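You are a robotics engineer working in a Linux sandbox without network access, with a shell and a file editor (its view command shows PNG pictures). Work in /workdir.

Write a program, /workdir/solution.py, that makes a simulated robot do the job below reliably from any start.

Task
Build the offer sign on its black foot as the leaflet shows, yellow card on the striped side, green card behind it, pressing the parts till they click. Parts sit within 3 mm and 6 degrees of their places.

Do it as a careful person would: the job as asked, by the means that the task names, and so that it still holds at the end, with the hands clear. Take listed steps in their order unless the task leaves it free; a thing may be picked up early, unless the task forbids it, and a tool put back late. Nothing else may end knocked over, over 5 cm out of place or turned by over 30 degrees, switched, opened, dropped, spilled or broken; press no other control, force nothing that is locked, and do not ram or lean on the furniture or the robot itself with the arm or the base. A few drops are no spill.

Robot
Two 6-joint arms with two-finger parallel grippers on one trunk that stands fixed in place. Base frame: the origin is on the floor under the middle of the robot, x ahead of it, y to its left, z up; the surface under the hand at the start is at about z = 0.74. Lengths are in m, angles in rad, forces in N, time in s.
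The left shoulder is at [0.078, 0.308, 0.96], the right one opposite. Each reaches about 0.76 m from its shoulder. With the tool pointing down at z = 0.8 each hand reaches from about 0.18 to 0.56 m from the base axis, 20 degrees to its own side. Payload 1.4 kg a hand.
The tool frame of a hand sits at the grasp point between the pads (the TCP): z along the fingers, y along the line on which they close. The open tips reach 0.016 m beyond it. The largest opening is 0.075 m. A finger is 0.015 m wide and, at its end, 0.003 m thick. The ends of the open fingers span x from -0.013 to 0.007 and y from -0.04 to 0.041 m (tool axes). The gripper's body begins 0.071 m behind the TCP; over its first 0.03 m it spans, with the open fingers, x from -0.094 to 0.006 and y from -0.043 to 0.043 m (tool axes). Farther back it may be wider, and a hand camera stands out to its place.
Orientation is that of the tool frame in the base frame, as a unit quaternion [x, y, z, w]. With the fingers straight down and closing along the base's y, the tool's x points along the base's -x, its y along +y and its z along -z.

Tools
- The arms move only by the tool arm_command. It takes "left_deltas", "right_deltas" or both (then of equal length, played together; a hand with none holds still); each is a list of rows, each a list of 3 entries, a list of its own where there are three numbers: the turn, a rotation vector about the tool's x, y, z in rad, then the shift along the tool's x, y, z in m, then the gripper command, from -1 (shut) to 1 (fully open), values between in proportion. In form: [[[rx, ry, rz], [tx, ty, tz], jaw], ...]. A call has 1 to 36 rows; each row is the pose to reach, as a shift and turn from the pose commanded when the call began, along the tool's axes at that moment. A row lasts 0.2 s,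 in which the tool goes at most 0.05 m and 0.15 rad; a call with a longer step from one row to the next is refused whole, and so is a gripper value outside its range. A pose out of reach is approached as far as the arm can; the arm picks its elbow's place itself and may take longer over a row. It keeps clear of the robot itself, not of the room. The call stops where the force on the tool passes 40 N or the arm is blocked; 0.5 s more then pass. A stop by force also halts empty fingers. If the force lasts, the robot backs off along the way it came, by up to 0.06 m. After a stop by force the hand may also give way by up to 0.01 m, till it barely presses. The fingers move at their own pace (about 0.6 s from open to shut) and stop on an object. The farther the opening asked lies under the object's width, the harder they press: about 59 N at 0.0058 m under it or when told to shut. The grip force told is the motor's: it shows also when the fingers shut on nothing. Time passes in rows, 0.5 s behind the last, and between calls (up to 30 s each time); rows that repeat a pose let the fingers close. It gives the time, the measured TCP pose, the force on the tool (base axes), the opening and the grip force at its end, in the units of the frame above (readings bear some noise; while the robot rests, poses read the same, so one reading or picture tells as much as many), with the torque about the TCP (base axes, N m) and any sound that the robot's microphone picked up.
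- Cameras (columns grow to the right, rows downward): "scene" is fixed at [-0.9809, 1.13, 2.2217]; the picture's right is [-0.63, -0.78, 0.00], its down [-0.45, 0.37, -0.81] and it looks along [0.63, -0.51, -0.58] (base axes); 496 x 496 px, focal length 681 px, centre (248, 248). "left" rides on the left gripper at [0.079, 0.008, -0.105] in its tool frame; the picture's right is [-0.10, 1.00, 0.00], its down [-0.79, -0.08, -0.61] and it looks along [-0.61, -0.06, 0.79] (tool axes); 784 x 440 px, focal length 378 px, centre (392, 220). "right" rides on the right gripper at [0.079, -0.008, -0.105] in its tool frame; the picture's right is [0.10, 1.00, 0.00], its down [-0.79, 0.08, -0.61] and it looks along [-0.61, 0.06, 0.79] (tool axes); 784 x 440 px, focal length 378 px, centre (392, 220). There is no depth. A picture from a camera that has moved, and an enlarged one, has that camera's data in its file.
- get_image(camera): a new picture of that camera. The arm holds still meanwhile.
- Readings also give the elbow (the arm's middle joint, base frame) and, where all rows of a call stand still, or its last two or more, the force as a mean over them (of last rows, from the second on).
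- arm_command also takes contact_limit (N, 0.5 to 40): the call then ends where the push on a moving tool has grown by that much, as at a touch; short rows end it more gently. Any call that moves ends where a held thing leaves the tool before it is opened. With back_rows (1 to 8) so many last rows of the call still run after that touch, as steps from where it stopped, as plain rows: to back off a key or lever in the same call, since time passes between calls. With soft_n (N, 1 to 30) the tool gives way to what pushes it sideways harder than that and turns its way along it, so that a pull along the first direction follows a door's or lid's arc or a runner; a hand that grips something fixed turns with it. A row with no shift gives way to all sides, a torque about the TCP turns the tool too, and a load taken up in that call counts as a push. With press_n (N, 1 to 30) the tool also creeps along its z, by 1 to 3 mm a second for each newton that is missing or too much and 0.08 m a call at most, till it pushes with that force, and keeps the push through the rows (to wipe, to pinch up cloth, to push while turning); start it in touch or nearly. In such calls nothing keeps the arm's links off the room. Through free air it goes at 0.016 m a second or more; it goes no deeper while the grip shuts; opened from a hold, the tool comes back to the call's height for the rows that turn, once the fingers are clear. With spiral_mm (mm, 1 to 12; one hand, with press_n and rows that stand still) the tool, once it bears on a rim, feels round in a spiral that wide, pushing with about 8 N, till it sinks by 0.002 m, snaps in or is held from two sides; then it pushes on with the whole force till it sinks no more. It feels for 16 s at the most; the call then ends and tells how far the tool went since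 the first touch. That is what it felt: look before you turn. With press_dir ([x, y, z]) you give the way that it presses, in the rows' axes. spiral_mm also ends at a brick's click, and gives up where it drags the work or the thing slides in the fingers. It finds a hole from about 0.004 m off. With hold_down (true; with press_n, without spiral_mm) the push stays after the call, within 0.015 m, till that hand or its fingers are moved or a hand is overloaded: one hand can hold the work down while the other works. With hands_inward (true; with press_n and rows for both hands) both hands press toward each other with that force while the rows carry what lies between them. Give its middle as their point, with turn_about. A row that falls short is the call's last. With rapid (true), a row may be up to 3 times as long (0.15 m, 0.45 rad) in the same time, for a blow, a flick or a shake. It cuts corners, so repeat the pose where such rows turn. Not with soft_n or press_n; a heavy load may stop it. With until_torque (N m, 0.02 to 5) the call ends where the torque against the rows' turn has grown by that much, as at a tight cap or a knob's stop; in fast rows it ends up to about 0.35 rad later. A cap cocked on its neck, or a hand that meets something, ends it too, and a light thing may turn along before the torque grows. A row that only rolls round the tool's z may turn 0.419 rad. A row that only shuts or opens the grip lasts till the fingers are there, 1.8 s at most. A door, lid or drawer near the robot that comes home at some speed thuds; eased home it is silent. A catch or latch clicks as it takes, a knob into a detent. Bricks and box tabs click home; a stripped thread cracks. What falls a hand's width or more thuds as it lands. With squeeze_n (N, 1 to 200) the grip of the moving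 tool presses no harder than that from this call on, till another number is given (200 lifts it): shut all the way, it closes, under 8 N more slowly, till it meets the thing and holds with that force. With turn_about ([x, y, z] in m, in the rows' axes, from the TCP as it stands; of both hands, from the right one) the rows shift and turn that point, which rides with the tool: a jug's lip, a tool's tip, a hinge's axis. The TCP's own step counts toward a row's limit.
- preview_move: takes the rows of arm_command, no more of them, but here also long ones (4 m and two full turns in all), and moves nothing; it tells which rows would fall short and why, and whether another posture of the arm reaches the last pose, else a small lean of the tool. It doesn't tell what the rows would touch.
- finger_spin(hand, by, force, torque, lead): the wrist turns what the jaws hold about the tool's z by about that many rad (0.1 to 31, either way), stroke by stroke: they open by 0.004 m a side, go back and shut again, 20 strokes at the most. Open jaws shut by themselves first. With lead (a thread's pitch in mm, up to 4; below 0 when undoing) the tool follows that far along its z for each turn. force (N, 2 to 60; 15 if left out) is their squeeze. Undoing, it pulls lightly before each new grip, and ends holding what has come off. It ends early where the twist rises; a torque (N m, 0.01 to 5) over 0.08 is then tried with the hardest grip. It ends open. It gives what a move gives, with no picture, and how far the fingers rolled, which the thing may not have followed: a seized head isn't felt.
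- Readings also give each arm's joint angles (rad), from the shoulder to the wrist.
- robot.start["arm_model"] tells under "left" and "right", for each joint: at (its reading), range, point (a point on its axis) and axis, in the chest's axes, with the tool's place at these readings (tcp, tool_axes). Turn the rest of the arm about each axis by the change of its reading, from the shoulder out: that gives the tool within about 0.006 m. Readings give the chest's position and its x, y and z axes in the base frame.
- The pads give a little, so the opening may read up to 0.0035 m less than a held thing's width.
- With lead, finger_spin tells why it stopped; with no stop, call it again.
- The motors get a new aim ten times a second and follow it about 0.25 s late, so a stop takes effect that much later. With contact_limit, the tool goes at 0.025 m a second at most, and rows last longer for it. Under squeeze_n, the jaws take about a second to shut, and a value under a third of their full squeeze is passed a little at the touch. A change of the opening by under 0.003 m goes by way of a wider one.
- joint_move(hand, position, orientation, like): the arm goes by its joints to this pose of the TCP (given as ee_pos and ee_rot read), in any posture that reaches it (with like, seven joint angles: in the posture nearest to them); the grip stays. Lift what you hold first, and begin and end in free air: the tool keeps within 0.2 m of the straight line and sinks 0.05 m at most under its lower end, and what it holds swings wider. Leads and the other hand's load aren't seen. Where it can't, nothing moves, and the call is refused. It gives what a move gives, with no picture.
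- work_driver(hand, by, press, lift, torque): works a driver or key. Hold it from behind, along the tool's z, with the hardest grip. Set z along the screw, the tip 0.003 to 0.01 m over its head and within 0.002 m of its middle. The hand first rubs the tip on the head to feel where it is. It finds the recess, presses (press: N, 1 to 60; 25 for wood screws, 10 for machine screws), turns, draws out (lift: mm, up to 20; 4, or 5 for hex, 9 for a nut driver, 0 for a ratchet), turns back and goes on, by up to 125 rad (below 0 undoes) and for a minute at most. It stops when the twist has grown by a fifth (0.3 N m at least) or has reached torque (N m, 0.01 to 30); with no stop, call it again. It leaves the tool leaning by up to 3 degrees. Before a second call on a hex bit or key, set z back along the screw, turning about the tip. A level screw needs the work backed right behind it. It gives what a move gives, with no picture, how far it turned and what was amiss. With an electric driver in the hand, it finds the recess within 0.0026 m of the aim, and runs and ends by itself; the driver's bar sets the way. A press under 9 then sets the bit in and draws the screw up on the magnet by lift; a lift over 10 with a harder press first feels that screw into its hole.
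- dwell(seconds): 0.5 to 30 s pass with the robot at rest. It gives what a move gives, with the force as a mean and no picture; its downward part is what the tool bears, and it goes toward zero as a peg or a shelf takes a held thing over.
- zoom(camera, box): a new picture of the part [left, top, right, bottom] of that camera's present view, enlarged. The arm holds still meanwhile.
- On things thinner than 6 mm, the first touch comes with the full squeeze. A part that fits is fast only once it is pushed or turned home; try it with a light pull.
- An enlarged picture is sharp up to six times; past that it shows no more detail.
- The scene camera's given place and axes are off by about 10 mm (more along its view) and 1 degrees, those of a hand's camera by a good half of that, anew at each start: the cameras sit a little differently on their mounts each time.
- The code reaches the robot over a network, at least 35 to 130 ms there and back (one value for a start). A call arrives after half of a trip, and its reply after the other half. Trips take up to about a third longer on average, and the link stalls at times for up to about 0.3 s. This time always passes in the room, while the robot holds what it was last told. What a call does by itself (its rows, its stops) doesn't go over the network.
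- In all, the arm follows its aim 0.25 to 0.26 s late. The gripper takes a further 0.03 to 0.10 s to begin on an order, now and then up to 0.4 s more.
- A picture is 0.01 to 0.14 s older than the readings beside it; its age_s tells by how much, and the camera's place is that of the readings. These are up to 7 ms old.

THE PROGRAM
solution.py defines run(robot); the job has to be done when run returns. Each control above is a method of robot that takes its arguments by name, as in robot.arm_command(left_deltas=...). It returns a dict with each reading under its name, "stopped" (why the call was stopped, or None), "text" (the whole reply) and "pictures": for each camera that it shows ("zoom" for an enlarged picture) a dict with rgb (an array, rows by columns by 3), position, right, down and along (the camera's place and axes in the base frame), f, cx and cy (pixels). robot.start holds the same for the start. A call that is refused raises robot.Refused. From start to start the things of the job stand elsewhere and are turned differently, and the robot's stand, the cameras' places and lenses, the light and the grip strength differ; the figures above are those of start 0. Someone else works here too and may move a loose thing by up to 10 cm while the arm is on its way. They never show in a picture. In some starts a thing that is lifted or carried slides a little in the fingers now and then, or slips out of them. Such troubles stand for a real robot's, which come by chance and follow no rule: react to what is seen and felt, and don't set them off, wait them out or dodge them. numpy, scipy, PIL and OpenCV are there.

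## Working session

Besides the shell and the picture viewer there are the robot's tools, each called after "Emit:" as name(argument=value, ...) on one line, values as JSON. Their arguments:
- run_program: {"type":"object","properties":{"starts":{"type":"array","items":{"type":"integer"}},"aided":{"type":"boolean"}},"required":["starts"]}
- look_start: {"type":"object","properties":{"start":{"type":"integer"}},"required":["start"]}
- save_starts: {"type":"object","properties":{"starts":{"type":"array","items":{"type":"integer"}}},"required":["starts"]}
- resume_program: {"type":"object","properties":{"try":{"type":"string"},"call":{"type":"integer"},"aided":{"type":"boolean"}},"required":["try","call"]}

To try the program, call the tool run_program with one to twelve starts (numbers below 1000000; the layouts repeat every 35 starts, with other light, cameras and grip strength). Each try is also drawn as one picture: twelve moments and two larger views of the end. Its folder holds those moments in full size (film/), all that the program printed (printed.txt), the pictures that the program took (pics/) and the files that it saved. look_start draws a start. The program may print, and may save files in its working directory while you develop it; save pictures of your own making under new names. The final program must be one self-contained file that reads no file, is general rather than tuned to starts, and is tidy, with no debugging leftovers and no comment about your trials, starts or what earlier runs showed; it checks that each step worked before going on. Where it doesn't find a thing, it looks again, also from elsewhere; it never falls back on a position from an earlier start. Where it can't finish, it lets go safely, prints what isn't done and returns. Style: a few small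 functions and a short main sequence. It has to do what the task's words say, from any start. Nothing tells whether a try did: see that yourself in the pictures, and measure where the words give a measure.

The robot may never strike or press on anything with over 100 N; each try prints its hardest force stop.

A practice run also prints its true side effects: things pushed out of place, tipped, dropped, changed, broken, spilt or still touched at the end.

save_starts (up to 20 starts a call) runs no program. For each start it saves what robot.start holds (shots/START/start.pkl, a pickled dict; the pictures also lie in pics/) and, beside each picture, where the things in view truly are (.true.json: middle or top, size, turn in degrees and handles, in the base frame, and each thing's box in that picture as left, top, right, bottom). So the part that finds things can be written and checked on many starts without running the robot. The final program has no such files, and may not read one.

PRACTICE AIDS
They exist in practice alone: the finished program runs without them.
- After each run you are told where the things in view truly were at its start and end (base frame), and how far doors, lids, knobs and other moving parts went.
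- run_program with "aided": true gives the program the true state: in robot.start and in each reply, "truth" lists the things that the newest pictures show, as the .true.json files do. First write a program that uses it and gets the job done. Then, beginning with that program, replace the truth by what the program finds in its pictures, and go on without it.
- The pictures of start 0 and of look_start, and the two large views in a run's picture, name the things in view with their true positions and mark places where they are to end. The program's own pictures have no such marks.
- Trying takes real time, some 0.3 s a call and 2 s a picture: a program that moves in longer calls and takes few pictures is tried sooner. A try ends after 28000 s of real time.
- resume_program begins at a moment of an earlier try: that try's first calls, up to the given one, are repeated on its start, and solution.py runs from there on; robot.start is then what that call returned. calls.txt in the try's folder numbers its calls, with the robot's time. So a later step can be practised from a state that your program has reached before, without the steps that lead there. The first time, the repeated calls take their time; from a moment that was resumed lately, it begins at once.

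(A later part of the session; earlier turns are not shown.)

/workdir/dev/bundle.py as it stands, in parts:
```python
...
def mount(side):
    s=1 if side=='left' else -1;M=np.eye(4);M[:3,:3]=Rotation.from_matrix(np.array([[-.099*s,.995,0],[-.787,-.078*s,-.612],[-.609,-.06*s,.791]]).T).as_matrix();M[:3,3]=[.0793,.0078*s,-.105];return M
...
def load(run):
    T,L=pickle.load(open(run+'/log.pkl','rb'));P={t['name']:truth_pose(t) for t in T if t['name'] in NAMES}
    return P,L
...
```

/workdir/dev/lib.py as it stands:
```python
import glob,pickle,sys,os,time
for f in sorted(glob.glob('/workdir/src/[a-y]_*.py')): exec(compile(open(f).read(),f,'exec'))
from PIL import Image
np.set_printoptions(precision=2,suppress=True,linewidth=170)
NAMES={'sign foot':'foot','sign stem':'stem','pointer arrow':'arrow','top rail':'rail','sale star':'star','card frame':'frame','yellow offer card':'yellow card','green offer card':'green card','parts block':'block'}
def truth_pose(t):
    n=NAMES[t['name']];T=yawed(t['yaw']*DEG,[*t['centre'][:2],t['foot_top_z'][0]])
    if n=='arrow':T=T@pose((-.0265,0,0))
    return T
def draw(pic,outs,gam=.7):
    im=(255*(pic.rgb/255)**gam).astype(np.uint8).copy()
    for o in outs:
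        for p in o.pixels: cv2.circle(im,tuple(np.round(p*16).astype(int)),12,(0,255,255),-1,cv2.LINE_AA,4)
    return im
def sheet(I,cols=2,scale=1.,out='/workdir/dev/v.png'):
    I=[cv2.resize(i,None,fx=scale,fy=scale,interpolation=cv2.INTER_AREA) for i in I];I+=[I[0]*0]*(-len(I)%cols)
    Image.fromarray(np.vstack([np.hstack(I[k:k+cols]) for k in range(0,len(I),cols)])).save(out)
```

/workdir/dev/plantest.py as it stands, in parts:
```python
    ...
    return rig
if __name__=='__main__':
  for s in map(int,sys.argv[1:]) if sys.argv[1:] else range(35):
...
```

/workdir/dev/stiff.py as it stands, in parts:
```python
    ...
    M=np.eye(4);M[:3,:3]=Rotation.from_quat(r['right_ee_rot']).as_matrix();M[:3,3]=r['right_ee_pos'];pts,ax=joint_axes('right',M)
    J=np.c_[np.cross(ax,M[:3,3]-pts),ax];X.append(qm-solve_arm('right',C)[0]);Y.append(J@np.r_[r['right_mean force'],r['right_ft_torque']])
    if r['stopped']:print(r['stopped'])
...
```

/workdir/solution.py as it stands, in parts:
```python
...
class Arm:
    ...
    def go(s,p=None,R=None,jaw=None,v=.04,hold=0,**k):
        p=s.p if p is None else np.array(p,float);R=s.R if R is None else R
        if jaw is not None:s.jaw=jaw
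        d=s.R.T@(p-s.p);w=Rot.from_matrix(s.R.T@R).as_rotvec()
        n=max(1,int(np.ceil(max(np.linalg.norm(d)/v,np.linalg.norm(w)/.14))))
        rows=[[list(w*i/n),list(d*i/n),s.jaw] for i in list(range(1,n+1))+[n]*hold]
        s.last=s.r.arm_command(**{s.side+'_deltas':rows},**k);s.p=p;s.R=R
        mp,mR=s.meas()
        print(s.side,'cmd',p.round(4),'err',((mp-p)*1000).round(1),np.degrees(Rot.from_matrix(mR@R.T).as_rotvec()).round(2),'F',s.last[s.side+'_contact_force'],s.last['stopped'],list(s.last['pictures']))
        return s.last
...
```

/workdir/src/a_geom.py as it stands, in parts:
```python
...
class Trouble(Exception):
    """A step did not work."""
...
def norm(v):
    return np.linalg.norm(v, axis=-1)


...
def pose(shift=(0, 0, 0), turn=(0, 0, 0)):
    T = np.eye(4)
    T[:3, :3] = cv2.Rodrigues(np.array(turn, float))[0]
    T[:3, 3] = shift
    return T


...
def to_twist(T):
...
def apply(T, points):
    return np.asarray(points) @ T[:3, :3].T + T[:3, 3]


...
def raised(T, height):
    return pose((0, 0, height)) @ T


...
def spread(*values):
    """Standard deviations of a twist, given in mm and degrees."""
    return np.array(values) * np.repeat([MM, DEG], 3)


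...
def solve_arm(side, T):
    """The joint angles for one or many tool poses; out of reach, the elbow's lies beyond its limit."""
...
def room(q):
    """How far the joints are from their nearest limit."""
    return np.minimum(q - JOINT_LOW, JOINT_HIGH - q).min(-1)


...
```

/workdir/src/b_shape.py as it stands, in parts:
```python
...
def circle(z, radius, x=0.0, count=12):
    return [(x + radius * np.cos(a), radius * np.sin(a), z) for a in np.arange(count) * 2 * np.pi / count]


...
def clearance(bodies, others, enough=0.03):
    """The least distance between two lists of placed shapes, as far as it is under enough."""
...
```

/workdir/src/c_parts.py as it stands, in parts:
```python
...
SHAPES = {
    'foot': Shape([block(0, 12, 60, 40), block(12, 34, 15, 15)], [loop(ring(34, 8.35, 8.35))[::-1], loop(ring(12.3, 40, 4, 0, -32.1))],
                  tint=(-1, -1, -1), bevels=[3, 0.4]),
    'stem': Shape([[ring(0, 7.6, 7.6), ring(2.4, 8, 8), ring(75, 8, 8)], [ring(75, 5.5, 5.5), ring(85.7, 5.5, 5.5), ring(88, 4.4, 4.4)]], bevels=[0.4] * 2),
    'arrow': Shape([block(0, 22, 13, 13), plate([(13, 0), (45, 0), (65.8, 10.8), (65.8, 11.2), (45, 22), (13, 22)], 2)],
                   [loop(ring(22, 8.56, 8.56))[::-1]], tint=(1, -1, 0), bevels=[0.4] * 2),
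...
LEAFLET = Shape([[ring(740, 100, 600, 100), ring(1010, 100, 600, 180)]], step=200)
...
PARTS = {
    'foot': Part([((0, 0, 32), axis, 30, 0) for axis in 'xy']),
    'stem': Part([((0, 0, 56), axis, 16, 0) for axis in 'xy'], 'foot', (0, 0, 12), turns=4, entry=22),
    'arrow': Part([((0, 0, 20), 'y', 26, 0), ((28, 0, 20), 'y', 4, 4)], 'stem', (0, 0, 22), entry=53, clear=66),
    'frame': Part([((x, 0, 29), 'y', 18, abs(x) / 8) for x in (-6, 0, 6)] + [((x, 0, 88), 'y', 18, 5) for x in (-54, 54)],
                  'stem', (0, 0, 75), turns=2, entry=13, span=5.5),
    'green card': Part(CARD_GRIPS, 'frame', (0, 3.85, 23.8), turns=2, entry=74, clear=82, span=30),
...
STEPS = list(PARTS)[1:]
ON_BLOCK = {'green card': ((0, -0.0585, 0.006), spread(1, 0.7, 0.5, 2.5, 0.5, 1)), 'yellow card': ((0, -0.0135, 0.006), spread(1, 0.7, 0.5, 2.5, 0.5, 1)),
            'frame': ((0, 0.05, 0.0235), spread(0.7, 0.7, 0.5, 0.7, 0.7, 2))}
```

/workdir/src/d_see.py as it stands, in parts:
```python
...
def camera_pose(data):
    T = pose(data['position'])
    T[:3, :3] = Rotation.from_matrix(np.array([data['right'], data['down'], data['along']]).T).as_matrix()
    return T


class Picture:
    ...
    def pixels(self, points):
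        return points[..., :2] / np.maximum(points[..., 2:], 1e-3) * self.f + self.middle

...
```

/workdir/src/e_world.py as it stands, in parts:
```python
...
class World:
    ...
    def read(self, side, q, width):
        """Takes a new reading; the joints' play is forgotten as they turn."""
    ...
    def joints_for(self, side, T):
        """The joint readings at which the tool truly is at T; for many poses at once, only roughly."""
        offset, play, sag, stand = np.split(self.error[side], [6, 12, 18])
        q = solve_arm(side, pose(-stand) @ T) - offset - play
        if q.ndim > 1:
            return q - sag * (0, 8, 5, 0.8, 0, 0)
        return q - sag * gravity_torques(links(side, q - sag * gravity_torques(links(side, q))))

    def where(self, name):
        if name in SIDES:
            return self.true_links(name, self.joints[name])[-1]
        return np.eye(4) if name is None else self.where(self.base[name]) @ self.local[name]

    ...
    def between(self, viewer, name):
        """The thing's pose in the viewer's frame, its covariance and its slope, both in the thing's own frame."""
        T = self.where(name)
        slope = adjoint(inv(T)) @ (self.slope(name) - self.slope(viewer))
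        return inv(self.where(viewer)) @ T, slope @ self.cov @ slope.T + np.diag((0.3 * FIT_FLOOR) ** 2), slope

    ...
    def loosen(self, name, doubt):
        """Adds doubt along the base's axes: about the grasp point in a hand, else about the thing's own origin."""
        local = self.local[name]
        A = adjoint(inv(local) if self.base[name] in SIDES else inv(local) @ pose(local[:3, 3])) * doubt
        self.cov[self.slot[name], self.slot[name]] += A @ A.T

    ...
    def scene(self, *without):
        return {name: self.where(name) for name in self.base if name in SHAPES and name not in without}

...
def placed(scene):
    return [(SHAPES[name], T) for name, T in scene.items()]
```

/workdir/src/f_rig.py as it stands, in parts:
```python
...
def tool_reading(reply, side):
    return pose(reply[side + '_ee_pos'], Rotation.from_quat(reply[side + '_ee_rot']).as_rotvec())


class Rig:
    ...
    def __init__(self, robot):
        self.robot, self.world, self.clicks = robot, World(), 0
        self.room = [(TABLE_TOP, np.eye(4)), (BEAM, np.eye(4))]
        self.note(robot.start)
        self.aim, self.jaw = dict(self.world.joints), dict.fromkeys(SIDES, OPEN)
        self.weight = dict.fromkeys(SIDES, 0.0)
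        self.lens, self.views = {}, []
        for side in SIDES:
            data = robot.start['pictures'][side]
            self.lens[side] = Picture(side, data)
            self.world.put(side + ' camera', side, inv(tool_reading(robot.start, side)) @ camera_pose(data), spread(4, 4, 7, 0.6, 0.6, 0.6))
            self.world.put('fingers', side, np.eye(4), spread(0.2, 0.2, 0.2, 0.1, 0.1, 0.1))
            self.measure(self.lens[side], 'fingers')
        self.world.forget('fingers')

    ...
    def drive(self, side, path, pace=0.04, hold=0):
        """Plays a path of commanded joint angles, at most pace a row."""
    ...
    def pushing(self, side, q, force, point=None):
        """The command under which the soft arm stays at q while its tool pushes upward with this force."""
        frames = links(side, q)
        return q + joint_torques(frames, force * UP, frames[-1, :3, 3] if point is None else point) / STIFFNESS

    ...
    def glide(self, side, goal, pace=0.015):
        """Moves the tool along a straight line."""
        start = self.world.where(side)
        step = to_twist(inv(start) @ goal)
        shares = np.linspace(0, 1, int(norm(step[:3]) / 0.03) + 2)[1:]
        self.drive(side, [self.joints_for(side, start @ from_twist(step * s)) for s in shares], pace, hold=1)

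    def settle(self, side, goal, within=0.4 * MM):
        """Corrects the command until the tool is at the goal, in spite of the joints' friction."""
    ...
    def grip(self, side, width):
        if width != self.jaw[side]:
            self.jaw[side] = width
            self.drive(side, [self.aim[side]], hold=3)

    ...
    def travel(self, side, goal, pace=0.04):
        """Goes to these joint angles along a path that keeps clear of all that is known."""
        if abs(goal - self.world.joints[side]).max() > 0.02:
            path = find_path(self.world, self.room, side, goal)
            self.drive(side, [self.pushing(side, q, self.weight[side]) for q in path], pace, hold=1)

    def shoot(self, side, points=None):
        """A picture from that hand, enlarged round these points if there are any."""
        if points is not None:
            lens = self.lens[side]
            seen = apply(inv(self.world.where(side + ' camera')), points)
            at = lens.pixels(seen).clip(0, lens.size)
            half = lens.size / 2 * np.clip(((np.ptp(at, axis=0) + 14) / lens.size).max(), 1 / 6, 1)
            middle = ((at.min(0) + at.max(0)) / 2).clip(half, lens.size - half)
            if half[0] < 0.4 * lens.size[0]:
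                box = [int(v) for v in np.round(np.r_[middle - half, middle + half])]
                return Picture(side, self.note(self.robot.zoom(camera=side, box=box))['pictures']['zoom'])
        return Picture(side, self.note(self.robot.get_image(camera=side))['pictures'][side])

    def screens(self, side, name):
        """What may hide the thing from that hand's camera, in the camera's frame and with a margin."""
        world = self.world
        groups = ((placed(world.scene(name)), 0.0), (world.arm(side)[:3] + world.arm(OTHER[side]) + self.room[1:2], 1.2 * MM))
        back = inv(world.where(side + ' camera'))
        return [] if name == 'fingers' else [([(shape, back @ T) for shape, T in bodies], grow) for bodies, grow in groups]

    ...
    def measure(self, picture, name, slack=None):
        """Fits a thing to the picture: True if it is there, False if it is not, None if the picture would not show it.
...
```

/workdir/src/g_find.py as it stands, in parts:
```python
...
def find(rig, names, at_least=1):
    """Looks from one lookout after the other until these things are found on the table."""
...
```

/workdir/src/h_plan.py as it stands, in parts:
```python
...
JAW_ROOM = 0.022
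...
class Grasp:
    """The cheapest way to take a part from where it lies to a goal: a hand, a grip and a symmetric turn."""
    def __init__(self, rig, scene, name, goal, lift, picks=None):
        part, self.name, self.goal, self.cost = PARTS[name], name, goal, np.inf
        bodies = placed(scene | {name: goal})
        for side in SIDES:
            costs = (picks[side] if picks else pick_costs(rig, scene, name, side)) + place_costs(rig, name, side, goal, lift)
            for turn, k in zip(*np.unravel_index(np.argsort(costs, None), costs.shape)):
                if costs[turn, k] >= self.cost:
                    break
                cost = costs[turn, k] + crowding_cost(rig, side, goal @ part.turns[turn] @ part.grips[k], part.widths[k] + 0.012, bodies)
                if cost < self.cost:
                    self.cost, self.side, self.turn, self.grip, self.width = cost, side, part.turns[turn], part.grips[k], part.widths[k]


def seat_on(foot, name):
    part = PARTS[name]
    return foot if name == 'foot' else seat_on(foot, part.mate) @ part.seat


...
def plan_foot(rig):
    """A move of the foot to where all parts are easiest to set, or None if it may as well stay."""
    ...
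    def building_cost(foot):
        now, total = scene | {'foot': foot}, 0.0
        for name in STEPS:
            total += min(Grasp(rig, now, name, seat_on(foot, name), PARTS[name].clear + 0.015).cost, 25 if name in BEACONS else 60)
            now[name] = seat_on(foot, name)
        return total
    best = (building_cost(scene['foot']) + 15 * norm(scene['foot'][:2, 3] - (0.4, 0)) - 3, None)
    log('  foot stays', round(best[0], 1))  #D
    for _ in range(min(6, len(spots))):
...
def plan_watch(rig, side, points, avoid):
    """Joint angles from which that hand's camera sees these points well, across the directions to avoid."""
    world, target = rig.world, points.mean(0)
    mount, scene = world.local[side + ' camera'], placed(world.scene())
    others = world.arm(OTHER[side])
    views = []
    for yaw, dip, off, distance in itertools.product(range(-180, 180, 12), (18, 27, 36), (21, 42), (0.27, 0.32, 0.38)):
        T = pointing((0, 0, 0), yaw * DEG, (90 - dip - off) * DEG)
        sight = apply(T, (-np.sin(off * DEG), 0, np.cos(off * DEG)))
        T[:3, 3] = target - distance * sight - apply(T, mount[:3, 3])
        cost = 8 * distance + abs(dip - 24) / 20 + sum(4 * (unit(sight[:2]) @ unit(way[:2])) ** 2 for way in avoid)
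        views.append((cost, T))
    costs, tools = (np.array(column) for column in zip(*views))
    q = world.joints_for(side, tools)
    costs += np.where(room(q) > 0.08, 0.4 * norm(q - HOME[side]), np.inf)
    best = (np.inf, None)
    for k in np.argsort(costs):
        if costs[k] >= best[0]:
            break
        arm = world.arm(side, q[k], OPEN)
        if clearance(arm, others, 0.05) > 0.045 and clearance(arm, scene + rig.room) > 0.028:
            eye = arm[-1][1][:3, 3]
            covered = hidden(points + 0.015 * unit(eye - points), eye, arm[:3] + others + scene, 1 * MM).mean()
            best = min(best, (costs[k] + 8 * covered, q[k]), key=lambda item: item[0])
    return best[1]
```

```bash
cd /workdir && python3 - <<'EOF'
s=open('src/f_rig.py').read()
s=s.replace('''        world = self.world
        groups = (''','''        if name == 'fingers':
            return []
        world = self.world
        groups = (''').replace("return [] if name == 'fingers' else [([(shape","return [([(shape")
open('src/f_rig.py','w').write(s)
EOF
cat > dev/pt.sh <<'EOF'
export OMP_NUM_THREADS=1 OPENBLAS_NUM_THREADS=1; (python3 dev/plantest.py $(seq 0 17) > /tmp/a.txt 2>&1 &  python3 dev/plantest.py $(seq 18 34) > /tmp/b.txt 2>&1; wait); cat /tmp/a.txt /tmp/b.txt
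EOF
sh dev/pt.sh | tail -50
```

```text
0 16s r4 0.09->0.54,-0.20,15 ste:r25(1) arr:r10(2) fra:r50@54(9) gre:r30(1) yellow card FAIL rai:r25(1) sta:r35(2) 
1 15s r3 0.02->0.47,-0.12,15 ste:r25(1) arr:r15(2) fra:r35@54(7) gre:r25(1) yellow card FAIL rai:r25(1) sta:r20(2) 
2 17s r4 0.07->0.54,-0.15,15 ste:r20(1) arr:r25(1) fra:r45@54(9) gre:r30(1) yellow card FAIL rai:r25(1) sta:r30(2) 
3 16s stay ste:r20(1) arr:r20(2) fra:r30@-6(6) gre:r25@-20(3) yellow card FAIL rai:r25(1) sta:r30(2) 
4 23s r3 0.04->0.42,0.00,150 ste:r25(1) arr:r30(4) fra:l25@6(3) gre:l25(2) yellow card FAIL rai:l30(1) sta:l45(3) 
5 13s r4 0.18->0.40,0.00,105 ste:l25(1) arr:l20(2) fra:l65@54(15) gre:l25(2) yellow card FAIL rai:r25(2) sta:l50(13) 
6 17s r3 0.03->0.43,-0.18,15 ste:r25(1) arr:r25(2) fra:r25@-6(3) gre:r25(1) yellow card FAIL rai:r20(1) sta:r35(3) 
7 18s stay ste:r25(1) arr:r20(2) fra:l25@6(4) gre:l40(3) yellow card FAIL rai:r20(2) sta:r30(3) 
8 17s stay ste:r25(1) arr:l15(3) fra:l25@6(4) gre:r35(1) yellow card FAIL rai:r25(1) sta:r35(2) 
9 16s r4 0.11->0.37,-0.08,165 ste:r20(1) arr:l25(2) fra:l25@6(4) gre:l30(2) yellow card FAIL rai:l20(4) sta:r20(2) 
10 16s r4 0.04->0.49,-0.12,-165 ste:r25(1) arr:r25(2) fra:r35@54(7) gre:r30(1) yellow card FAIL rai:r30(1) sta:r30(2) 
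11 17s stay ste:r20(1) arr:r-5(6) fra:r25@-6(4) gre:r30(2) yellow card FAIL rai:r25(2) sta:r30(3) 
12 17s r3 0.26->0.31,0.03,105 ste:l25(1) arr:l45(4) fra:l25@6(4) gre:l25(1) yellow card FAIL rai:l25(1) sta:r20(3) 
13 15s stay ste:r20(1) arr:l-25(10) fra:r25(4) gre:r15@-20(4) yellow card FAIL rai:r25(1) sta:r30(4) 
14 14s stay ste:r25(1) arr:r15(3) fra:r40@54(9) gre:r45(4) yellow card FAIL rai:r30(2) sta:r35(5) 
15 16s stay ste:r25(1) arr:l20(2) fra:l25@6(4) gre:r40(2) yellow card FAIL rai:l30(2) sta:l35(5) 
16 17s l3 0.04->0.42,0.06,15 ste:r25(1) arr:l-10(6) fra:l25@6(4) gre:l25(2) yellow card FAIL rai:l25(2) sta:r30(2) 
17 13s r3 0.20->0.33,-0.04,-60 ste:r20(1) arr:r-5(4) fra:l25@6(3) gre:l25(1) yellow card FAIL rai:r20(2) sta:r35(7) 
18 8s r4 0.12->0.54,-0.26,-150 ste:r25(1) arr:r30(2) fra:r70@54(14) gre:r35(2) yellow card FAIL rai:r25(1) sta:r40(3) 
19 17s r4 0.27->0.31,0.06,-90 ste:r20(1) arr:r20(2) fra:l25@6(4) gre:l25(2) yellow card FAIL rai:r20(1) sta:r30(2) 
20 14s r7 0.28->0.40,-0.23,-30 ste:r20(1) arr:r20(2) fra:l40@-54(8) gre:r45(4) yellow card FAIL rai:r15(2) sta:r15(2) 
21 15s l4 0.25->0.33,-0.06,-60 ste:r25(1) arr:l10(3) frame FAIL gre:l25(1) yellow card FAIL rai:r20(2) sta:l30(2) 
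22 21s stay ste:r20(1) arr:l20(3) fra:l25@6(4) gre:l40(3) yellow card FAIL rai:l30(2) sta:l40(2) 
23 18s stay ste:r25(1) arrow FAIL fra:r55@54(10) gre:r40(3) yellow card FAIL rai:r35(1) sta:r40(2) 
24 13s r4 0.14->0.37,-0.03,30 ste:r25(1) arr:r25(1) fra:r55@54(9) gre:r30(2) yellow card FAIL rai:r20(1) sta:r30(1) 
25 16s r3 0.21->0.31,-0.18,-15 ste:r15(1) arr:r15(2) fra:l25(5) gre:r25(1) yellow card FAIL rai:r10(2) sta:r20(2) 
26 10s r4 0.05->0.49,-0.16,15 ste:r25(1) arr:r25(2) fra:r55@54(10) gre:r25(2) yellow card FAIL rai:r20(2) sta:r20(2) 
27 13s r4 0.22->0.37,-0.10,135 ste:r25(1) arr:l20(2) fra:l60@-54(11) gre:l35(2) yellow card FAIL rai:l40(2) sta:l35(2) 
28 15s stay ste:r20(1) arr:r20(2) fra:r30@-6(7) gre:r30(2) yellow card FAIL rai:r25(2) sta:r30(2) 
29 16s r4 0.01->0.49,-0.16,-165 ste:r20(1) arr:r30(1) fra:r25(4) gre:r30(1) yellow card FAIL rai:r15(2) sta:r35(2) 
30 18s r3 0.03->0.42,-0.15,180 ste:r25(1) arr:r0(3) fra:r25@-6(4) gre:r20(2) yellow card FAIL rai:r20(1) sta:r20(2) 
31 17s stay ste:r20(1) arr:r-5(5) fra:l30@6(6) gre:l50(4) yellow card FAIL rai:r15(2) sta:r20(3) 
32 16s r4 0.28->0.27,-0.02,90 ste:r20(1) arr:l30(2) fra:l25@6(3) gre:l25(1) yellow card FAIL rai:r5(3) sta:l15(4) 
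33 17s stay ste:r30(1) arr:r15(2) fra:l25@6(4) gre:r35(1) yellow card FAIL rai:r25(1) sta:r30(3) 
34 16s l4 0.03->0.47,0.04,150 ste:l25(1) arr:l25(2) fra:l25@6(4) gre:l30(2) yellow card FAIL rai:l25(1) sta:l35(1) 
```

```bash
cd /workdir && python3 - <<'EOF'
s=open('src/c_parts.py').read()
s=s.replace("""[((x, 0, 88), 'y', 18, 5) for x in (-54, 54)],
                  'stem',""","""[((x, 0, 88), 'y', 18, 7) for x in (-54, 54)]
                  + [((x, 0, 80), 'x', 12, 6) for x in (-53.6, 53.6)], 'stem',""")
open('src/c_parts.py','w').write(s)
s=open('src/h_plan.py').read()
s=s.replace("goal @ part.turns[turn] @ part.grips[k], part.widths[k] + 0.012, bodies)","raised(goal, part.short) @ part.turns[turn] @ part.grips[k], part.widths[k] + 0.012, bodies)")
s=s.replace("""            now[name] = seat_on(foot, name)
""","""            now[name] = seat_on(foot, name)
            if name == 'frame':
                total += min(Grasp(rig, now, name, now[name], 0.03).cost, 60)
""")
s=s.replace("(0.27, 0.32, 0.38)","(0.27, 0.32, 0.38, 0.45)")
open('src/h_plan.py','w').write(s)
EOF
cat > src/i_job.py <<'EOF'
# ---------------------------------------------------------------- the job

IN_HAND = spread(1.5, 0.3, 1.5, 0.5, 2, 0.5)
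SLIDE = spread(6, 0.5, 6, 1, 10, 1)
PUSHED = spread(15, 15, 0.3, 0.1, 0.1, 10)
SEATED = spread(0.3, 0.3, 0.4, 0.5, 0.5, 1)
ASKEW = spread(1.5, 1.5, 5, 3, 3, 4)
FOOT_WEIGHT = 8.5


def corners(world, names, margin=0.008):
    points = np.vstack([apply(world.where(name), SHAPES[name].corners) for name in names])
    return np.vstack([points + margin * UP, points - margin * UP])


def stack(world, name):
    """The thing and all that it rests on, the lowest first."""
    return stack(world, world.base[name]) + [name] if name in SHAPES else []


def look(rig, side, names, framed=None):
    """Measures these things, each after what it rests on, in one picture from that hand."""
    world, seen = rig.world, {}
    picture = rig.shoot(side, corners(world, framed or names))
    for name in [thing for name in names for thing in stack(world, name)]:
        if name not in seen:
            base = world.base[name]
            seen[name] = rig.measure(picture, name, SLIDE if base in SIDES else PUSHED if base is None else ASKEW)
    return seen


def survey(rig):
    world = rig.world
    find(rig, list(BEACONS), at_least=2)
    for side in SIDES:
        look(rig, side, list(ON_BLOCK), list(ON_BLOCK) + ['block'])
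    rig.room.append((LEAFLET, pose((corners(world, world.scene())[:, 0].max() + 0.02, 0, 0))))


def highest(rig, side, tool, height):
    """The tool pose raised by this height, or by as much of it as the arm reaches."""
    while height > 0.01 and room(rig.world.joints_for(side, raised(tool, height))) < 0.02:
        height -= 0.005
    return raised(tool, height)


def take(rig, grasp, lift=0.03):
    """Closes the hand on the part, looking at it on the way down, and lifts it."""
    world, side, name = rig.world, grasp.side, grasp.name
    planned = world.where(name)
    rig.travel(OTHER[side], HOME[OTHER[side]])
    rig.grip(side, min(OPEN, grasp.width + JAW_ROOM))
    rig.travel(side, world.joints_for(side, highest(rig, side, planned @ grasp.grip, 0.055)))
    for height in (0.022, 0.0, 0.0):
        seen = look(rig, side, [name], stack(world, name)[-2:])
        distance, angle = gap(planned, world.where(name))
        if not any(seen.values()) or distance > 0.015 or angle > 12 * DEG:
            raise Trouble(f'the {name} is not where it was')
        tool = raised(world.where(name) @ grasp.grip, height)
        if gap(world.where(side), tool)[0] > 2 * MM:
            rig.glide(side, tool)
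        rig.settle(side, tool, 0.7 * MM)
    rig.grip(side, 0.0)
    log('gripped', name, world.width[side])  #D
    if not -0.004 < world.width[side] - grasp.width < 0.002:
        raise Trouble(f'the fingers missed the {name}')
    local = inv(tool) @ world.where(name) @ inv(grasp.turn)
    world.put(name, side, local, IN_HAND)
    rig.weight[side] = FOOT_WEIGHT if name == 'foot' else 0.0
    rig.glide(side, highest(rig, side, world.where(side), lift), 0.008)
    look(rig, side, [name])
    look(rig, OTHER[side], [name])


def let_go(rig, side, name, base, local, doubt):
    world = rig.world
    rig.weight[side] = 0.0
    rig.drive(side, [world.joints[side]], hold=1)
    rig.grip(side, min(OPEN, world.width[side] + 0.016))
    world.put(name, base, local, doubt)
    rig.glide(side, highest(rig, side, world.where(side), 0.045))


def shift(rig, move):
    """Takes a part to another place on the table."""
    world, side, name = rig.world, move.side, move.name
    take(rig, move, 0.02)
    tool = move.goal @ inv(world.local[name])
    rig.travel(side, world.joints_for(side, raised(tool, 0.02)), 0.02)
    look(rig, side, [name])
    tool = move.goal @ inv(world.local[name])
    rig.glide(side, raised(tool, 0.004), 0.008)
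    rig.settle(side, raised(tool, 0.004), 1 * MM)
    rig.glide(side, raised(tool, -0.003), 0.004)
    let_go(rig, side, name, None, move.goal, 3 * ON_TABLE)
    look(rig, side, [name])


def offset(world, name):
    """The part's twist away from its seat."""
    return to_twist(inv(world.where(PARTS[name].mate) @ PARTS[name].seat) @ world.where(name))


def over_seat(world, name, height):
    """The tool pose that holds the part at this height over its seat."""
    return world.where(PARTS[name].mate) @ raised(PARTS[name].seat, height) @ inv(world.local[name])


def watch(rig, side, name):
    """Both cameras measure the held part against its mate."""
    for eye in (OTHER[side], side):
        look(rig, eye, [PARTS[name].mate, name])
    log('  off', name, (offset(rig.world, name) / spread(1, 1, 1, 1, 1, 1)).round(2),  #D
        (np.sqrt(np.diag(rig.world.between(PARTS[name].mate, name)[1])) / spread(1, 1, 1, 1, 1, 1)).round(2))  #D


def set_in(rig, side, name):
    world, part = rig.world, PARTS[name]
    rig.travel(side, world.joints_for(side, over_seat(world, name, part.clear + 0.014)), 0.03)
    points = np.vstack([apply(world.where(thing), SHAPES[thing].dots[::3]) for thing in (name, part.mate)])
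    points = points[abs(points[:, 2] - world.where(name)[2, 3] + 0.007) < 0.04]
    post = plan_watch(rig, OTHER[side], points, [world.where(side + ' camera')[:3, 3] - points.mean(0)])
    rig.grip(OTHER[side], OPEN)
    rig.travel(OTHER[side], post)
    world.loosen(name, 0.5 * IN_HAND)
    watch(rig, side, name)
    rig.settle(side, over_seat(world, name, part.clear + 0.008))
    rig.glide(side, over_seat(world, name, part.entry + 0.003), 0.005)
    for _ in range(5):
        rig.settle(side, over_seat(world, name, part.entry + 0.003), 0.25 * MM)
        watch(rig, side, name)
        off = offset(world, name)
        if norm(off[:2]) + part.span * abs(off[5]) < 0.45 * MM and norm(off[3:5]) < 0.7 * DEG:
            break
    trim = rig.aim[side] - world.joints[side]
    clicks = rig.clicks
    for height in list(np.arange(part.entry, part.short + 0.001, -0.004 if part.entry < 0.03 else -0.008)) + [part.short]:
        rig.drive(side, [rig.joints_for(side, over_seat(world, name, height)) + 0.5 * trim], 0.004, hold=2)
        log('  down', round(height / MM, 1), (offset(world, name) / spread(1, 1, 1, 1, 1, 1)).round(2), LAST[side + '_mean force'], rig.clicks)  #D
    watch(rig, side, name)
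    q = rig.joints_for(side, over_seat(world, name, part.short))
    for force in (4, 8, 12, 16, 20, 25, 30) if 'card' not in name else (3, 6, 9) if not part.short else ():
        rig.drive(side, [rig.pushing(side, q, -force, world.where(name)[:3, 3])], 0.004, hold=2)
        log('  press', force, (offset(world, name) / spread(1, 1, 1, 1, 1, 1)).round(2), LAST[side + '_mean force'], rig.clicks)  #D
        if rig.clicks > clicks:
            break
    rig.drive(side, [q], 0.01, hold=1)
    watch(rig, side, name)
    let_go(rig, side, name, part.mate, part.seat, 2 * SEATED)
    watch(rig, side, name)


def run(robot):
    rig = Rig(robot)
    world = rig.world
    survey(rig)
    if move := plan_foot(rig):
        shift(rig, move)
    for name in STEPS:
        part = PARTS[name]
        grasp = Grasp(rig, world.scene(), name, world.where(part.mate) @ part.seat, part.clear + 0.015)
        log('STEP', name, grasp.cost, grasp.side, grasp.grip[:3, 3], np.arctan2(-grasp.grip[2, 0], -grasp.grip[2, 2]) / DEG)  #D
        take(rig, grasp)
        set_in(rig, grasp.side, name)
    for side in SIDES:
        rig.travel(side, HOME[side])
EOF
cat > dev/tail.py <<'EOF'


# ---- development only
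import pickle, time, traceback
np.set_printoptions(precision=3, suppress=True, linewidth=200)
CALLS, LINES, LAST, SHOWN = [], [], {}, []
def log(*a):
    LINES.append(f'[{len(CALLS)}] ' + ' '.join(str(x) for x in a))
def show(rig, picture, name, fit):
    log('    fit', picture.side[0], f'f{picture.f:.0f}', name, fit and f'q{fit.quality:.2f} sh{fit.share:.2f} n{fit.outline.count} su{fit.surprise:.0f}')
    if 'KEEP' in globals() and fit: SHOWN.append((len(CALLS), picture, name, fit.outline.pixels, fit.quality))
class Tap:
    def __init__(s, robot):
        s.r, s.start, s.Refused = robot, robot.start, robot.Refused
    def __getattr__(s, name):
        def call(**k):
            r = getattr(s.r, name)(**k)
            LAST.clear(); LAST.update(r)
            CALLS.append((name, k, {a: ({c: {x: y for x, y in p.items() if x != 'rgb'} for c, p in b.items()} if a == 'pictures' else b) for a, b in r.items()}))
            extra = [l for l in r['text'].split('\n') if not l.startswith(('time_s', 'left', 'right', 'chest'))]
            if name == 'arm_command' and (extra or r['stopped']): log('TEXT', r['stopped'], extra)
            return r
        return call
real_run = run
def run(robot):
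    t0 = time.process_time()
    try:
        real_run(Tap(robot))
    except Exception:
        log(traceback.format_exc()); print('CRASH', traceback.format_exc()[-300:])
    log('cpu', round(time.process_time() - t0))
    if 'KEEP' not in globals():
        open('log.txt', 'w').write('\n'.join(LINES) + '\n')
        pickle.dump((robot.start, CALLS), open('calls.pkl', 'wb'))
EOF
cat > dev/build.py <<'EOF'
import glob,sys
s=''.join(open(f).read() for f in sorted(glob.glob('/workdir/src/[a-y]_*.py')))
if 'final' in sys.argv: s=''.join(l for l in s.splitlines(True) if not l.rstrip().endswith('#D'))
else: s+=open('/workdir/dev/tail.py').read()
open('/workdir/solution.py','w').write(s);compile(s,'s','exec');print(s.count('\n'),'lines')
EOF
cat > dev/replay.py <<'EOF'
"""replay.py run [call ...]: replays a run's replies through its own solution.py (or NEW=1: the current one) and draws the fits at these calls"""
import sys,os,pickle,glob,numpy as np,cv2
from PIL import Image
run_dir=sys.argv[1];G={'KEEP':1,'__name__':'x'}
exec(compile(open('/workdir/solution.py' if os.environ.get('NEW') else run_dir+'/solution.py').read(),'solution.py','exec'),G)
start,calls=pickle.load(open(run_dir+'/calls.pkl','rb'));want=[int(a) for a in sys.argv[2:]]
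files=iter([f for f in sorted(glob.glob(run_dir+'/pics/*.png'),key=lambda f:int(os.path.basename(f).split('_')[0])) if not os.path.basename(f).startswith('000')])
class End(BaseException):pass
class R:
    Refused=KeyError
    def __init__(s):s.start=start;s.k=0
    def __getattr__(s,name):
        def call(**k):
            if s.k>=len(calls) or (want and s.k>=max(want)):raise End
            n,a,r=calls[s.k];s.k+=1
            if (n=='arm_command')!=(name=='arm_command'):print('diverged at',s.k,n,name);raise End
            r=dict(r);r['pictures']={c:dict(p,rgb=np.array(Image.open(next(files)).convert('RGB'))) for c,p in r['pictures'].items()}
            if n!=name: r['pictures']={'zoom' if name=='zoom' else k['camera']:list(r['pictures'].values())[0]}
            return r
        return call
class Keep(G['Rig']):
    def __init__(s,r):G['RIG']=s;super().__init__(r)
G['Rig']=Keep
try:G['run'](R())
except End:pass
open('/tmp/replay.txt','w').write('\n'.join(G['LINES'])+'\n')
I=[]
for c in want:
    S=[s for s in G['SHOWN'] if s[0]==c]
    if not S:continue
    im=(255*(S[0][1].rgb/255)**.7).astype(np.uint8).copy()
    for _,_,n,px,q in S:
        for p in px:cv2.circle(im,tuple(np.round(p*16).astype(int)),10,(0,255,255) if q>.52 else (255,0,255),-1,cv2.LINE_AA,4)
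    im=np.ascontiguousarray(im[::-1,::-1]);cv2.putText(im,f'{c} '+' '.join(f'{s[2][:5]} {s[4]:.2f}' for s in S),(4,14),0,.45,(255,255,0));I.append(im)
if I:
    I+=[I[0]*0]*(len(I)%2);Image.fromarray(np.vstack([np.hstack(I[k:k+2]) for k in range(0,len(I),2)])).save('/workdir/dev/v.png')
EOF
python3 dev/build.py
```

```text
1317 lines
```

Emit:
run_program(starts=[4])

```text
start 4: the program ran to its end; ended at 2 s after 2 calls; force stops 0; side effects: none; picture: runs/014_start4/film.png
truly, at the start (base frame, m): sign foot middle [0.411, 0.039, 0.757], turned 87.0 degrees; pointer arrow middle [0.247, 0.187, 0.751], turned -45.0 degrees; green offer card middle [0.333, 0.227, 0.782], turned -90.0 degrees; yellow offer card middle [0.378, 0.227, 0.782], turned -90.0 degrees; sign stem middle [0.351, -0.082, 0.784], turned -122.0 degrees; card frame middle [0.442, 0.227, 0.817], turned -90.0 degrees; top rail middle [0.361, -0.177, 0.75], turned 124.0 degrees; sale star middle [0.301, 0.082, 0.771], turned -52.0 degrees; parts block middle [0.392, 0.227, 0.758], turned -90.0 degrees; offer sign leaflet middle [0.597, 0.057, 0.873], turned -93.0 degrees; number two block middle [0.51, -0.294, 0.756], turned -85.0 degrees; number nine block middle [0.51, -0.357, 0.756], turned -94.0 degrees
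truly, at the end (base frame, m): sign foot middle [0.411, 0.039, 0.757], turned 87.0 degrees; pointer arrow middle [0.247, 0.187, 0.751], turned -45.0 degrees; green offer card middle [0.333, 0.227, 0.782], turned -90.0 degrees; yellow offer card middle [0.378, 0.227, 0.782], turned -90.0 degrees; sign stem middle [0.351, -0.082, 0.784], turned -122.0 degrees; card frame middle [0.442, 0.227, 0.817], turned -90.0 degrees; top rail middle [0.361, -0.177, 0.75], turned 124.0 degrees; sale star middle [0.301, 0.082, 0.771], turned -52.0 degrees; parts block middle [0.392, 0.227, 0.758], turned -90.0 degrees; offer sign leaflet middle [0.597, 0.057, 0.873], turned -93.0 degrees; number two block middle [0.51, -0.294, 0.756], turned -85.0 degrees; number nine block middle [0.51, -0.357, 0.756], turned -94.0 degrees; number three block middle [0.582, -0.294, 0.756], turned -91.0 degrees
CRASH  + '_gripper_width'])
                                          ~~~~~~~~~~~~^^^^^^^^^^^^^
  File "solution.py", line 671, in tool_reading
    return pose(reply[side + '_ee_pos'], Rotation.from_quat(reply[side + '_ee_rot']).as_rotvec())
                ~~~~~^^^^^^^^^^^^^^^^^^
KeyError: 'left_ee_pos'
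```

```bash
cd /workdir; grep -v settle runs/014_start4/log.txt | cut -c1-200 | head -150
```

```text
[0]     fit l f378 fingers q0.75 sh1.00 n161 su3
[0]     fit r f378 fingers q0.76 sh1.00 n137 su6
[0]   path right 0 159 0.0
[2] Traceback (most recent call last):
  File "solution.py", line 1311, in run
    real_run(Tap(robot))
    ~~~~~~~~^^^^^^^^^^^^
  File "solution.py", line 1273, in run
    survey(rig)
    ~~~~~~^^^^^
  File "solution.py", line 1151, in survey
    find(rig, list(BEACONS), at_least=2)
    ~~~~^^^^^^^^^^^^^^^^^^^^^^^^^^^^^^^^
  File "solution.py", line 895, in find
    picture = rig.shoot(side)
  File "solution.py", line 768, in shoot
    return Picture(side, self.note(self.robot.get_image(camera=side))['pictures'][side])
                         ~~~~~~~~~^^^^^^^^^^^^^^^^^^^^^^^^^^^^^^^^^^^
  File "solution.py", line 694, in note
    self.world.read(side, solve_arm(side, tool_reading(reply, side)), reply[side + '_gripper_width'])
                                          ~~~~~~~~~~~~^^^^^^^^^^^^^
  File "solution.py", line 671, in tool_reading
    return pose(reply[side + '_ee_pos'], Rotation.from_quat(reply[side + '_ee_rot']).as_rotvec())
                ~~~~~^^^^^^^^^^^^^^^^^^
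KeyError: 'left_ee_pos'

[2] cpu 0
```

```bash
cd /workdir && wc -l src/* && python3 - <<'EOF'
s=open('src/f_rig.py').read()
s=s.replace("self.lens, self.views = {}, []","self.lens, self.mount, self.views = {}, {}, []")
s=s.replace("""            self.lens[side] = Picture(side, data)
            self.world.put(side + ' camera', side, inv(tool_reading(robot.start, side)) @ camera_pose(data), spread""","""            self.lens[side], self.mount[side] = Picture(side, data), inv(tool_reading(robot.start, side)) @ camera_pose(data)
            self.world.put(side + ' camera', side, self.mount[side], spread""")
a=s.index("        if points is not None:");b=s.index("    def screens")
s=s[:a]+'''        lens = self.lens[side]
        at = np.array([(0, 0), lens.size]) if points is None else lens.pixels(apply(inv(self.world.where(side + ' camera')), points)).clip(0, lens.size)
        half = lens.size / 2 * np.clip(((np.ptp(at, axis=0) + 14) / lens.size).max(), 1 / 6, 1)
        middle = ((at.min(0) + at.max(0)) / 2).clip(half, lens.size - half)
        if half[0] < 0.42 * lens.size[0]:
            data = self.robot.zoom(camera=side, box=[round(v) for v in np.r_[middle - half, middle + half]])['pictures']['zoom']
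        else:
            data = self.robot.get_image(camera=side)['pictures'][side]
        self.world.read(side, solve_arm(side, camera_pose(data) @ inv(self.mount[side])), self.world.width[side])
        return Picture(side, data)

'''+s[b:]
open('src/f_rig.py','w').write(s)
s=open('dev/tail.py').read()
s=s.replace("            LAST.clear(); LAST.update(r)","            LAST.update(r)")
open('dev/tail.py','w').write(s)
EOF
python3 dev/build.py
```

```text
  151 src/a_geom.py
  123 src/b_shape.py
   84 src/c_parts.py
  190 src/d_see.py
  114 src/e_world.py
  143 src/f_rig.py
  115 src/g_find.py
  197 src/h_plan.py
  166 src/i_job.py
 1283 total
1317 lines
```

Emit:
run_program(starts=[4])

```text
start 4: the program ran to its end; ended at 95 s after 55 calls; force stops 0; side effects: none; picture: runs/015_start4/film.png
truly, at the start (base frame, m): sign foot middle [0.411, 0.039, 0.757], turned 87.0 degrees; pointer arrow middle [0.247, 0.187, 0.751], turned -45.0 degrees; green offer card middle [0.333, 0.227, 0.782], turned -90.0 degrees; yellow offer card middle [0.378, 0.227, 0.782], turned -90.0 degrees; sign stem middle [0.351, -0.082, 0.784], turned -122.0 degrees; card frame middle [0.442, 0.227, 0.817], turned -90.0 degrees; top rail middle [0.361, -0.177, 0.75], turned 124.0 degrees; sale star middle [0.301, 0.082, 0.771], turned -52.0 degrees; parts block middle [0.392, 0.227, 0.758], turned -90.0 degrees; offer sign leaflet middle [0.597, 0.057, 0.873], turned -93.0 degrees; number two block middle [0.51, -0.294, 0.756], turned -85.0 degrees; number nine block middle [0.51, -0.357, 0.756], turned -94.0 degrees
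truly, at the end (base frame, m): sign foot middle [0.394, 0.007, 0.757], turned 150.0 degrees; pointer arrow middle [0.247, 0.187, 0.751], turned -45.0 degrees; green offer card middle [0.333, 0.227, 0.782], turned -90.0 degrees; yellow offer card middle [0.378, 0.227, 0.782], turned -90.0 degrees; sign stem middle [0.351, -0.082, 0.784], turned -122.0 degrees; card frame middle [0.442, 0.227, 0.817], turned -90.0 degrees; top rail middle [0.361, -0.177, 0.75], turned 124.0 degrees; sale star middle [0.301, 0.082, 0.771], turned -52.0 degrees; offer sign leaflet middle [0.597, 0.057, 0.873], turned -93.0 degrees; parts block middle [0.392, 0.227, 0.758], turned -90.0 degrees; number two block middle [0.51, -0.294, 0.756], turned -85.0 degrees; number nine block middle [0.51, -0.357, 0.756], turned -94.0 degrees; number seven block middle [0.51, -0.42, 0.756], turned -99.0 degrees
CRASH ^^^^^^^^^^^^^^^^^^^^^^^^^^^^^^^^^^^^^^^^^^^^^^^^^^^^^
  File "solution.py", line 754, in travel
    path = find_path(self.world, self.room, side, goal)
  File "solution.py", line 964, in find_path
    raise Trouble(f'no free way for the {side} arm')
<run_path>.Trouble: no free way for the right arm
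```

```bash
cd /workdir; grep -v settle runs/015_start4/log.txt | cut -c1-200 | head -130
```

```text
[0]     fit l f378 fingers q0.75 sh1.00 n161 su3
[0]     fit r f378 fingers q0.76 sh1.00 n137 su6
[0]   path right 0 159 0.0
[2]   patch foot [0.444 0.049 0.752] (np.float64(0.7), 1.0)
[2]   patch foot [ 0.539 -0.085  0.752] (np.float64(0.51), 1.0)
[2]   patch foot [0.416 0.29  0.752] (np.float64(0.52), 1.0)
[3]   close foot (np.float64(0.77), 1.0)
[3]     fit r f1327 foot q0.77 sh1.00 n552 su2
[3]   patch arrow [0.242 0.188 0.752] (np.float64(0.74), 0.77)
[4]   close arrow (np.float64(0.75), 0.81)
[4]     fit r f2014 arrow q0.75 sh0.81 n405 su0
[4]   patch star [0.301 0.076 0.77 ] (np.float64(0.73), 1.0)
[5]   close star (np.float64(0.75), 1.0)
[5]     fit r f2186 star q0.75 sh1.00 n493 su1
[5]   patch block [0.337 0.22  0.782] (np.float64(0.65), 1.0)
[6]   close block (np.float64(0.69), 1.0)
[6]     fit r f908 block q0.69 sh1.00 n365 su2
[6]   patch rail [ 0.356 -0.183  0.75 ] (np.float64(0.75), 1.0)
[6]   patch rail [ 0.667 -0.379  0.75 ] (np.float64(0.41), 0.87)
[6]   patch rail [ 0.591 -0.443  0.75 ] (np.float64(0.42), 1.0)
[6]   patch rail [ 0.666 -0.445  0.75 ] (np.float64(0.46), 1.0)
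[6]   patch rail [ 0.516 -0.442  0.75 ] (np.float64(0.32), 1.0)
[6]   patch rail [ 0.594 -0.313  0.75 ] (np.float64(0.48), 0.8)
[6]   patch rail [ 0.593 -0.378  0.75 ] (np.float64(0.44), 1.0)
[6]   patch rail [ 0.518 -0.377  0.75 ] (np.float64(0.4), 1.0)
[7]   close rail (np.float64(0.79), 1.0)
[7]     fit r f1762 rail q0.79 sh1.00 n452 su0
[7]   patch stem [ 0.564 -0.29   0.823] (np.float64(0.48), 0.61)
[7]   patch stem [ 0.347 -0.092  0.823] (np.float64(0.73), 1.0)
[7]   patch stem [0.331 0.225 0.823] (np.float64(0.59), 0.65)
[7]   patch stem [ 0.451 -0.283  0.823] (np.float64(0.52), 1.0)
[7]   patch stem [ 0.45  -0.336  0.823] (np.float64(0.47), 1.0)
[7]   patch stem [ 0.511 -0.337  0.823] (np.float64(0.5), 1.0)
[7]   patch stem [ 0.512 -0.284  0.823] (np.float64(0.49), 1.0)
[7]   patch stem [ 0.449 -0.389  0.823] (np.float64(0.44), 1.0)
[8]   close stem (np.float64(0.74), 1.0)
[8]     fit r f1749 stem q0.74 sh1.00 n267 su0
[8]   path left 0 160 0.0
[10]     fit l f378 foot q0.71 sh1.00 n174 su2
[10]     fit l f378 rail q0.75 sh1.00 n77 su1
[10]     fit l f378 stem q0.63 sh1.00 n65 su1
[10]   path right 0 159 0.0
[12]     fit r f378 arrow q0.71 sh1.00 n77 su1
[12]     fit r f378 star q0.73 sh1.00 n79 su0
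[12]     fit r f378 rail q0.76 sh0.94 n85 su1
[12]     fit r f378 stem q0.75 sh1.00 n55 su1
[12]   path left 0 159 0.0
[14]     fit l f378 foot q0.71 sh0.90 n146 su3
[14]     fit l f378 arrow q0.71 sh0.80 n69 su6
[14]     fit l f378 star q0.62 sh1.00 n74 su2
[14]     fit l f378 block q0.73 sh0.79 n135 su4
[14]     fit l f378 rail q0.73 sh1.00 n72 su1
[14]     fit l f378 stem q0.68 sh1.00 n63 su0
[15]     fit l f692 block q0.67 sh0.80 n249 su0
[15]     fit l f692 green card q0.71 sh0.72 n173 su3
[15]     fit l f692 yellow card q0.78 sh0.50 n115 su2
[15]     fit l f692 frame q0.71 sh0.35 n160 su0
[16]     fit r f789 block q0.72 sh0.66 n194 su1
[16]     fit r f789 green card q0.76 sh0.77 n167 su3
[16]     fit r f789 yellow card q0.79 sh0.78 n160 su1
[16]     fit r f789 frame q0.64 sh0.65 n309 su4
[16]   foot stays 42.8
[16]   foot to [0.4 0. ] 150 11.2 25.4
[16]   foot to [0.4 0. ] -45 12.1 28.1
[16]   foot to [0.415 0.045] 165 12.4 30.5
[16]   foot to [ 0.415 -0.015] 120 13.1 26.8
[16]   foot to [0.415 0.   ] 180 13.4 26.2
[16]   foot to [0.415 0.015] -150 13.9 26.3
[16]   path left 0 159 0.0
[18]   path right 0 168 0.0
[20]     fit r f820 foot q0.78 sh0.91 n699 su5
[27]     fit r f738 foot q0.80 sh0.90 n665 su0
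[34]     fit r f698 foot q0.79 sh0.86 n631 su2
[40] gripped foot 0.0298
[42]     fit r f701 foot q0.80 sh0.81 n591 su1
[43]     fit l f1695 foot q0.75 sh0.67 n424 su2
[43]   path right 0 169 0.0
[45]     fit r f701 foot q0.77 sh0.81 n590 su0
[54]     fit r f776 foot q0.78 sh0.96 n717 su0
[54] STEP stem 1.0243610567434527 right [0.    0.    0.056] 25.000000000000007
[55]   path right 167 168 6.0
[55] Traceback (most recent call last):
  File "solution.py", line 1311, in run
    real_run(Tap(robot))
    ~~~~~~~~^^^^^^^^^^^^
  File "solution.py", line 1280, in run
    take(rig, grasp)
    ~~~~^^^^^^^^^^^^
  File "solution.py", line 1170, in take
    rig.travel(side, world.joints_for(side, highest(rig, side, planned @ grasp.grip, 0.055)))
    ~~~~~~~~~~^^^^^^^^^^^^^^^^^^^^^^^^^^^^^^^^^^^^^^^^^^^^^^^^^^^^^^^^^^^^^^^^^^^^^^^^^^^^^^^
  File "solution.py", line 754, in travel
    path = find_path(self.world, self.room, side, goal)
  File "solution.py", line 964, in find_path
    raise Trouble(f'no free way for the {side} arm')
<run_path>.Trouble: no free way for the right arm

[55] cpu 46
```

```bash
cd /workdir && cat > /tmp/d.py <<'EOF'
import sys;sys.argv=['','runs/015_start4'];exec(open('dev/replay.py').read());globals().update(G)
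rig=RIG;W=rig.world;g=Grasp(rig,W.scene(),'stem',W.where('foot')@PARTS['stem'].seat,.037)
goal=W.joints_for('right',highest(rig,'right',W.where('stem')@g.grip,.055));print(W.joints['right'],goal)
ob=dict(zip(list(W.scene())+['f1','f2','palm','l2','l3','cam','table','beam','leaf'],placed(W.scene())+W.arm('left')+rig.room))
for q in np.linspace(W.joints['right'],goal,7):
    print([(a,n,round(c*1e3)) for a,b in zip(['f1','f2','palm','l2','l3','cam'],W.arm('right',q)) for n,o in ob.items() if (c:=clearance([b],[o]))<.025])
EOF
time python3 /tmp/d.py; grep settle runs/015_start4/log.txt | tr '\n' ' ' | tr -s ' '
```

```text
CRASH ^^^^^^^^^^^^^^^^^^^^^^^^^^^^^^^^^^^^^^^^^^^^^^^^^^^^^^^^^^^^^^
  File "solution.py", line 754, in travel
    path = find_path(self.world, self.room, side, goal)
  File "solution.py", line 964, in find_path
    raise Trouble(f'no free way for the {side} arm')
x.Trouble: no free way for the right arm

[0.743 0.813 1.321 0.821 0.098 0.271] [0.592 0.239 2.105 0.368 0.22  0.35 ]
[('f1', 'foot', 22), ('f1', 'leaf', 19), ('f2', 'foot', 22)]
[]
[]
[]
[]
[('f1', 'stem', 16), ('f2', 'stem', 16)]
[('f1', 'stem', 13), ('f2', 'stem', 13)]
[21] settle 2.48 0.1 [22] settle 0.91 0.18 [23] settle 1.32 0.1 [24] settle 1.26 0.2 [25] settle 3.3 0.24 [28] settle 5.22 0.72 [29] settle 2.85 0.67 [30] settle 1.95 0.11 [31] settle 0.87 0.11 [32] settle 0.79 0.26 [34] settle 1.89 0.13 [35] settle 1.9 0.25 [36] settle 1.56 0.09 [37] settle 1.49 0.15 [38] settle 1.59 0.15 [46] settle 1.69 0.57 [47] settle 1.84 0.29 [48] settle 1.52 0.45 [49] settle 0.35 0.44 
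real	0m59.012s
user	0m55.726s
sys	0m0.912s
```

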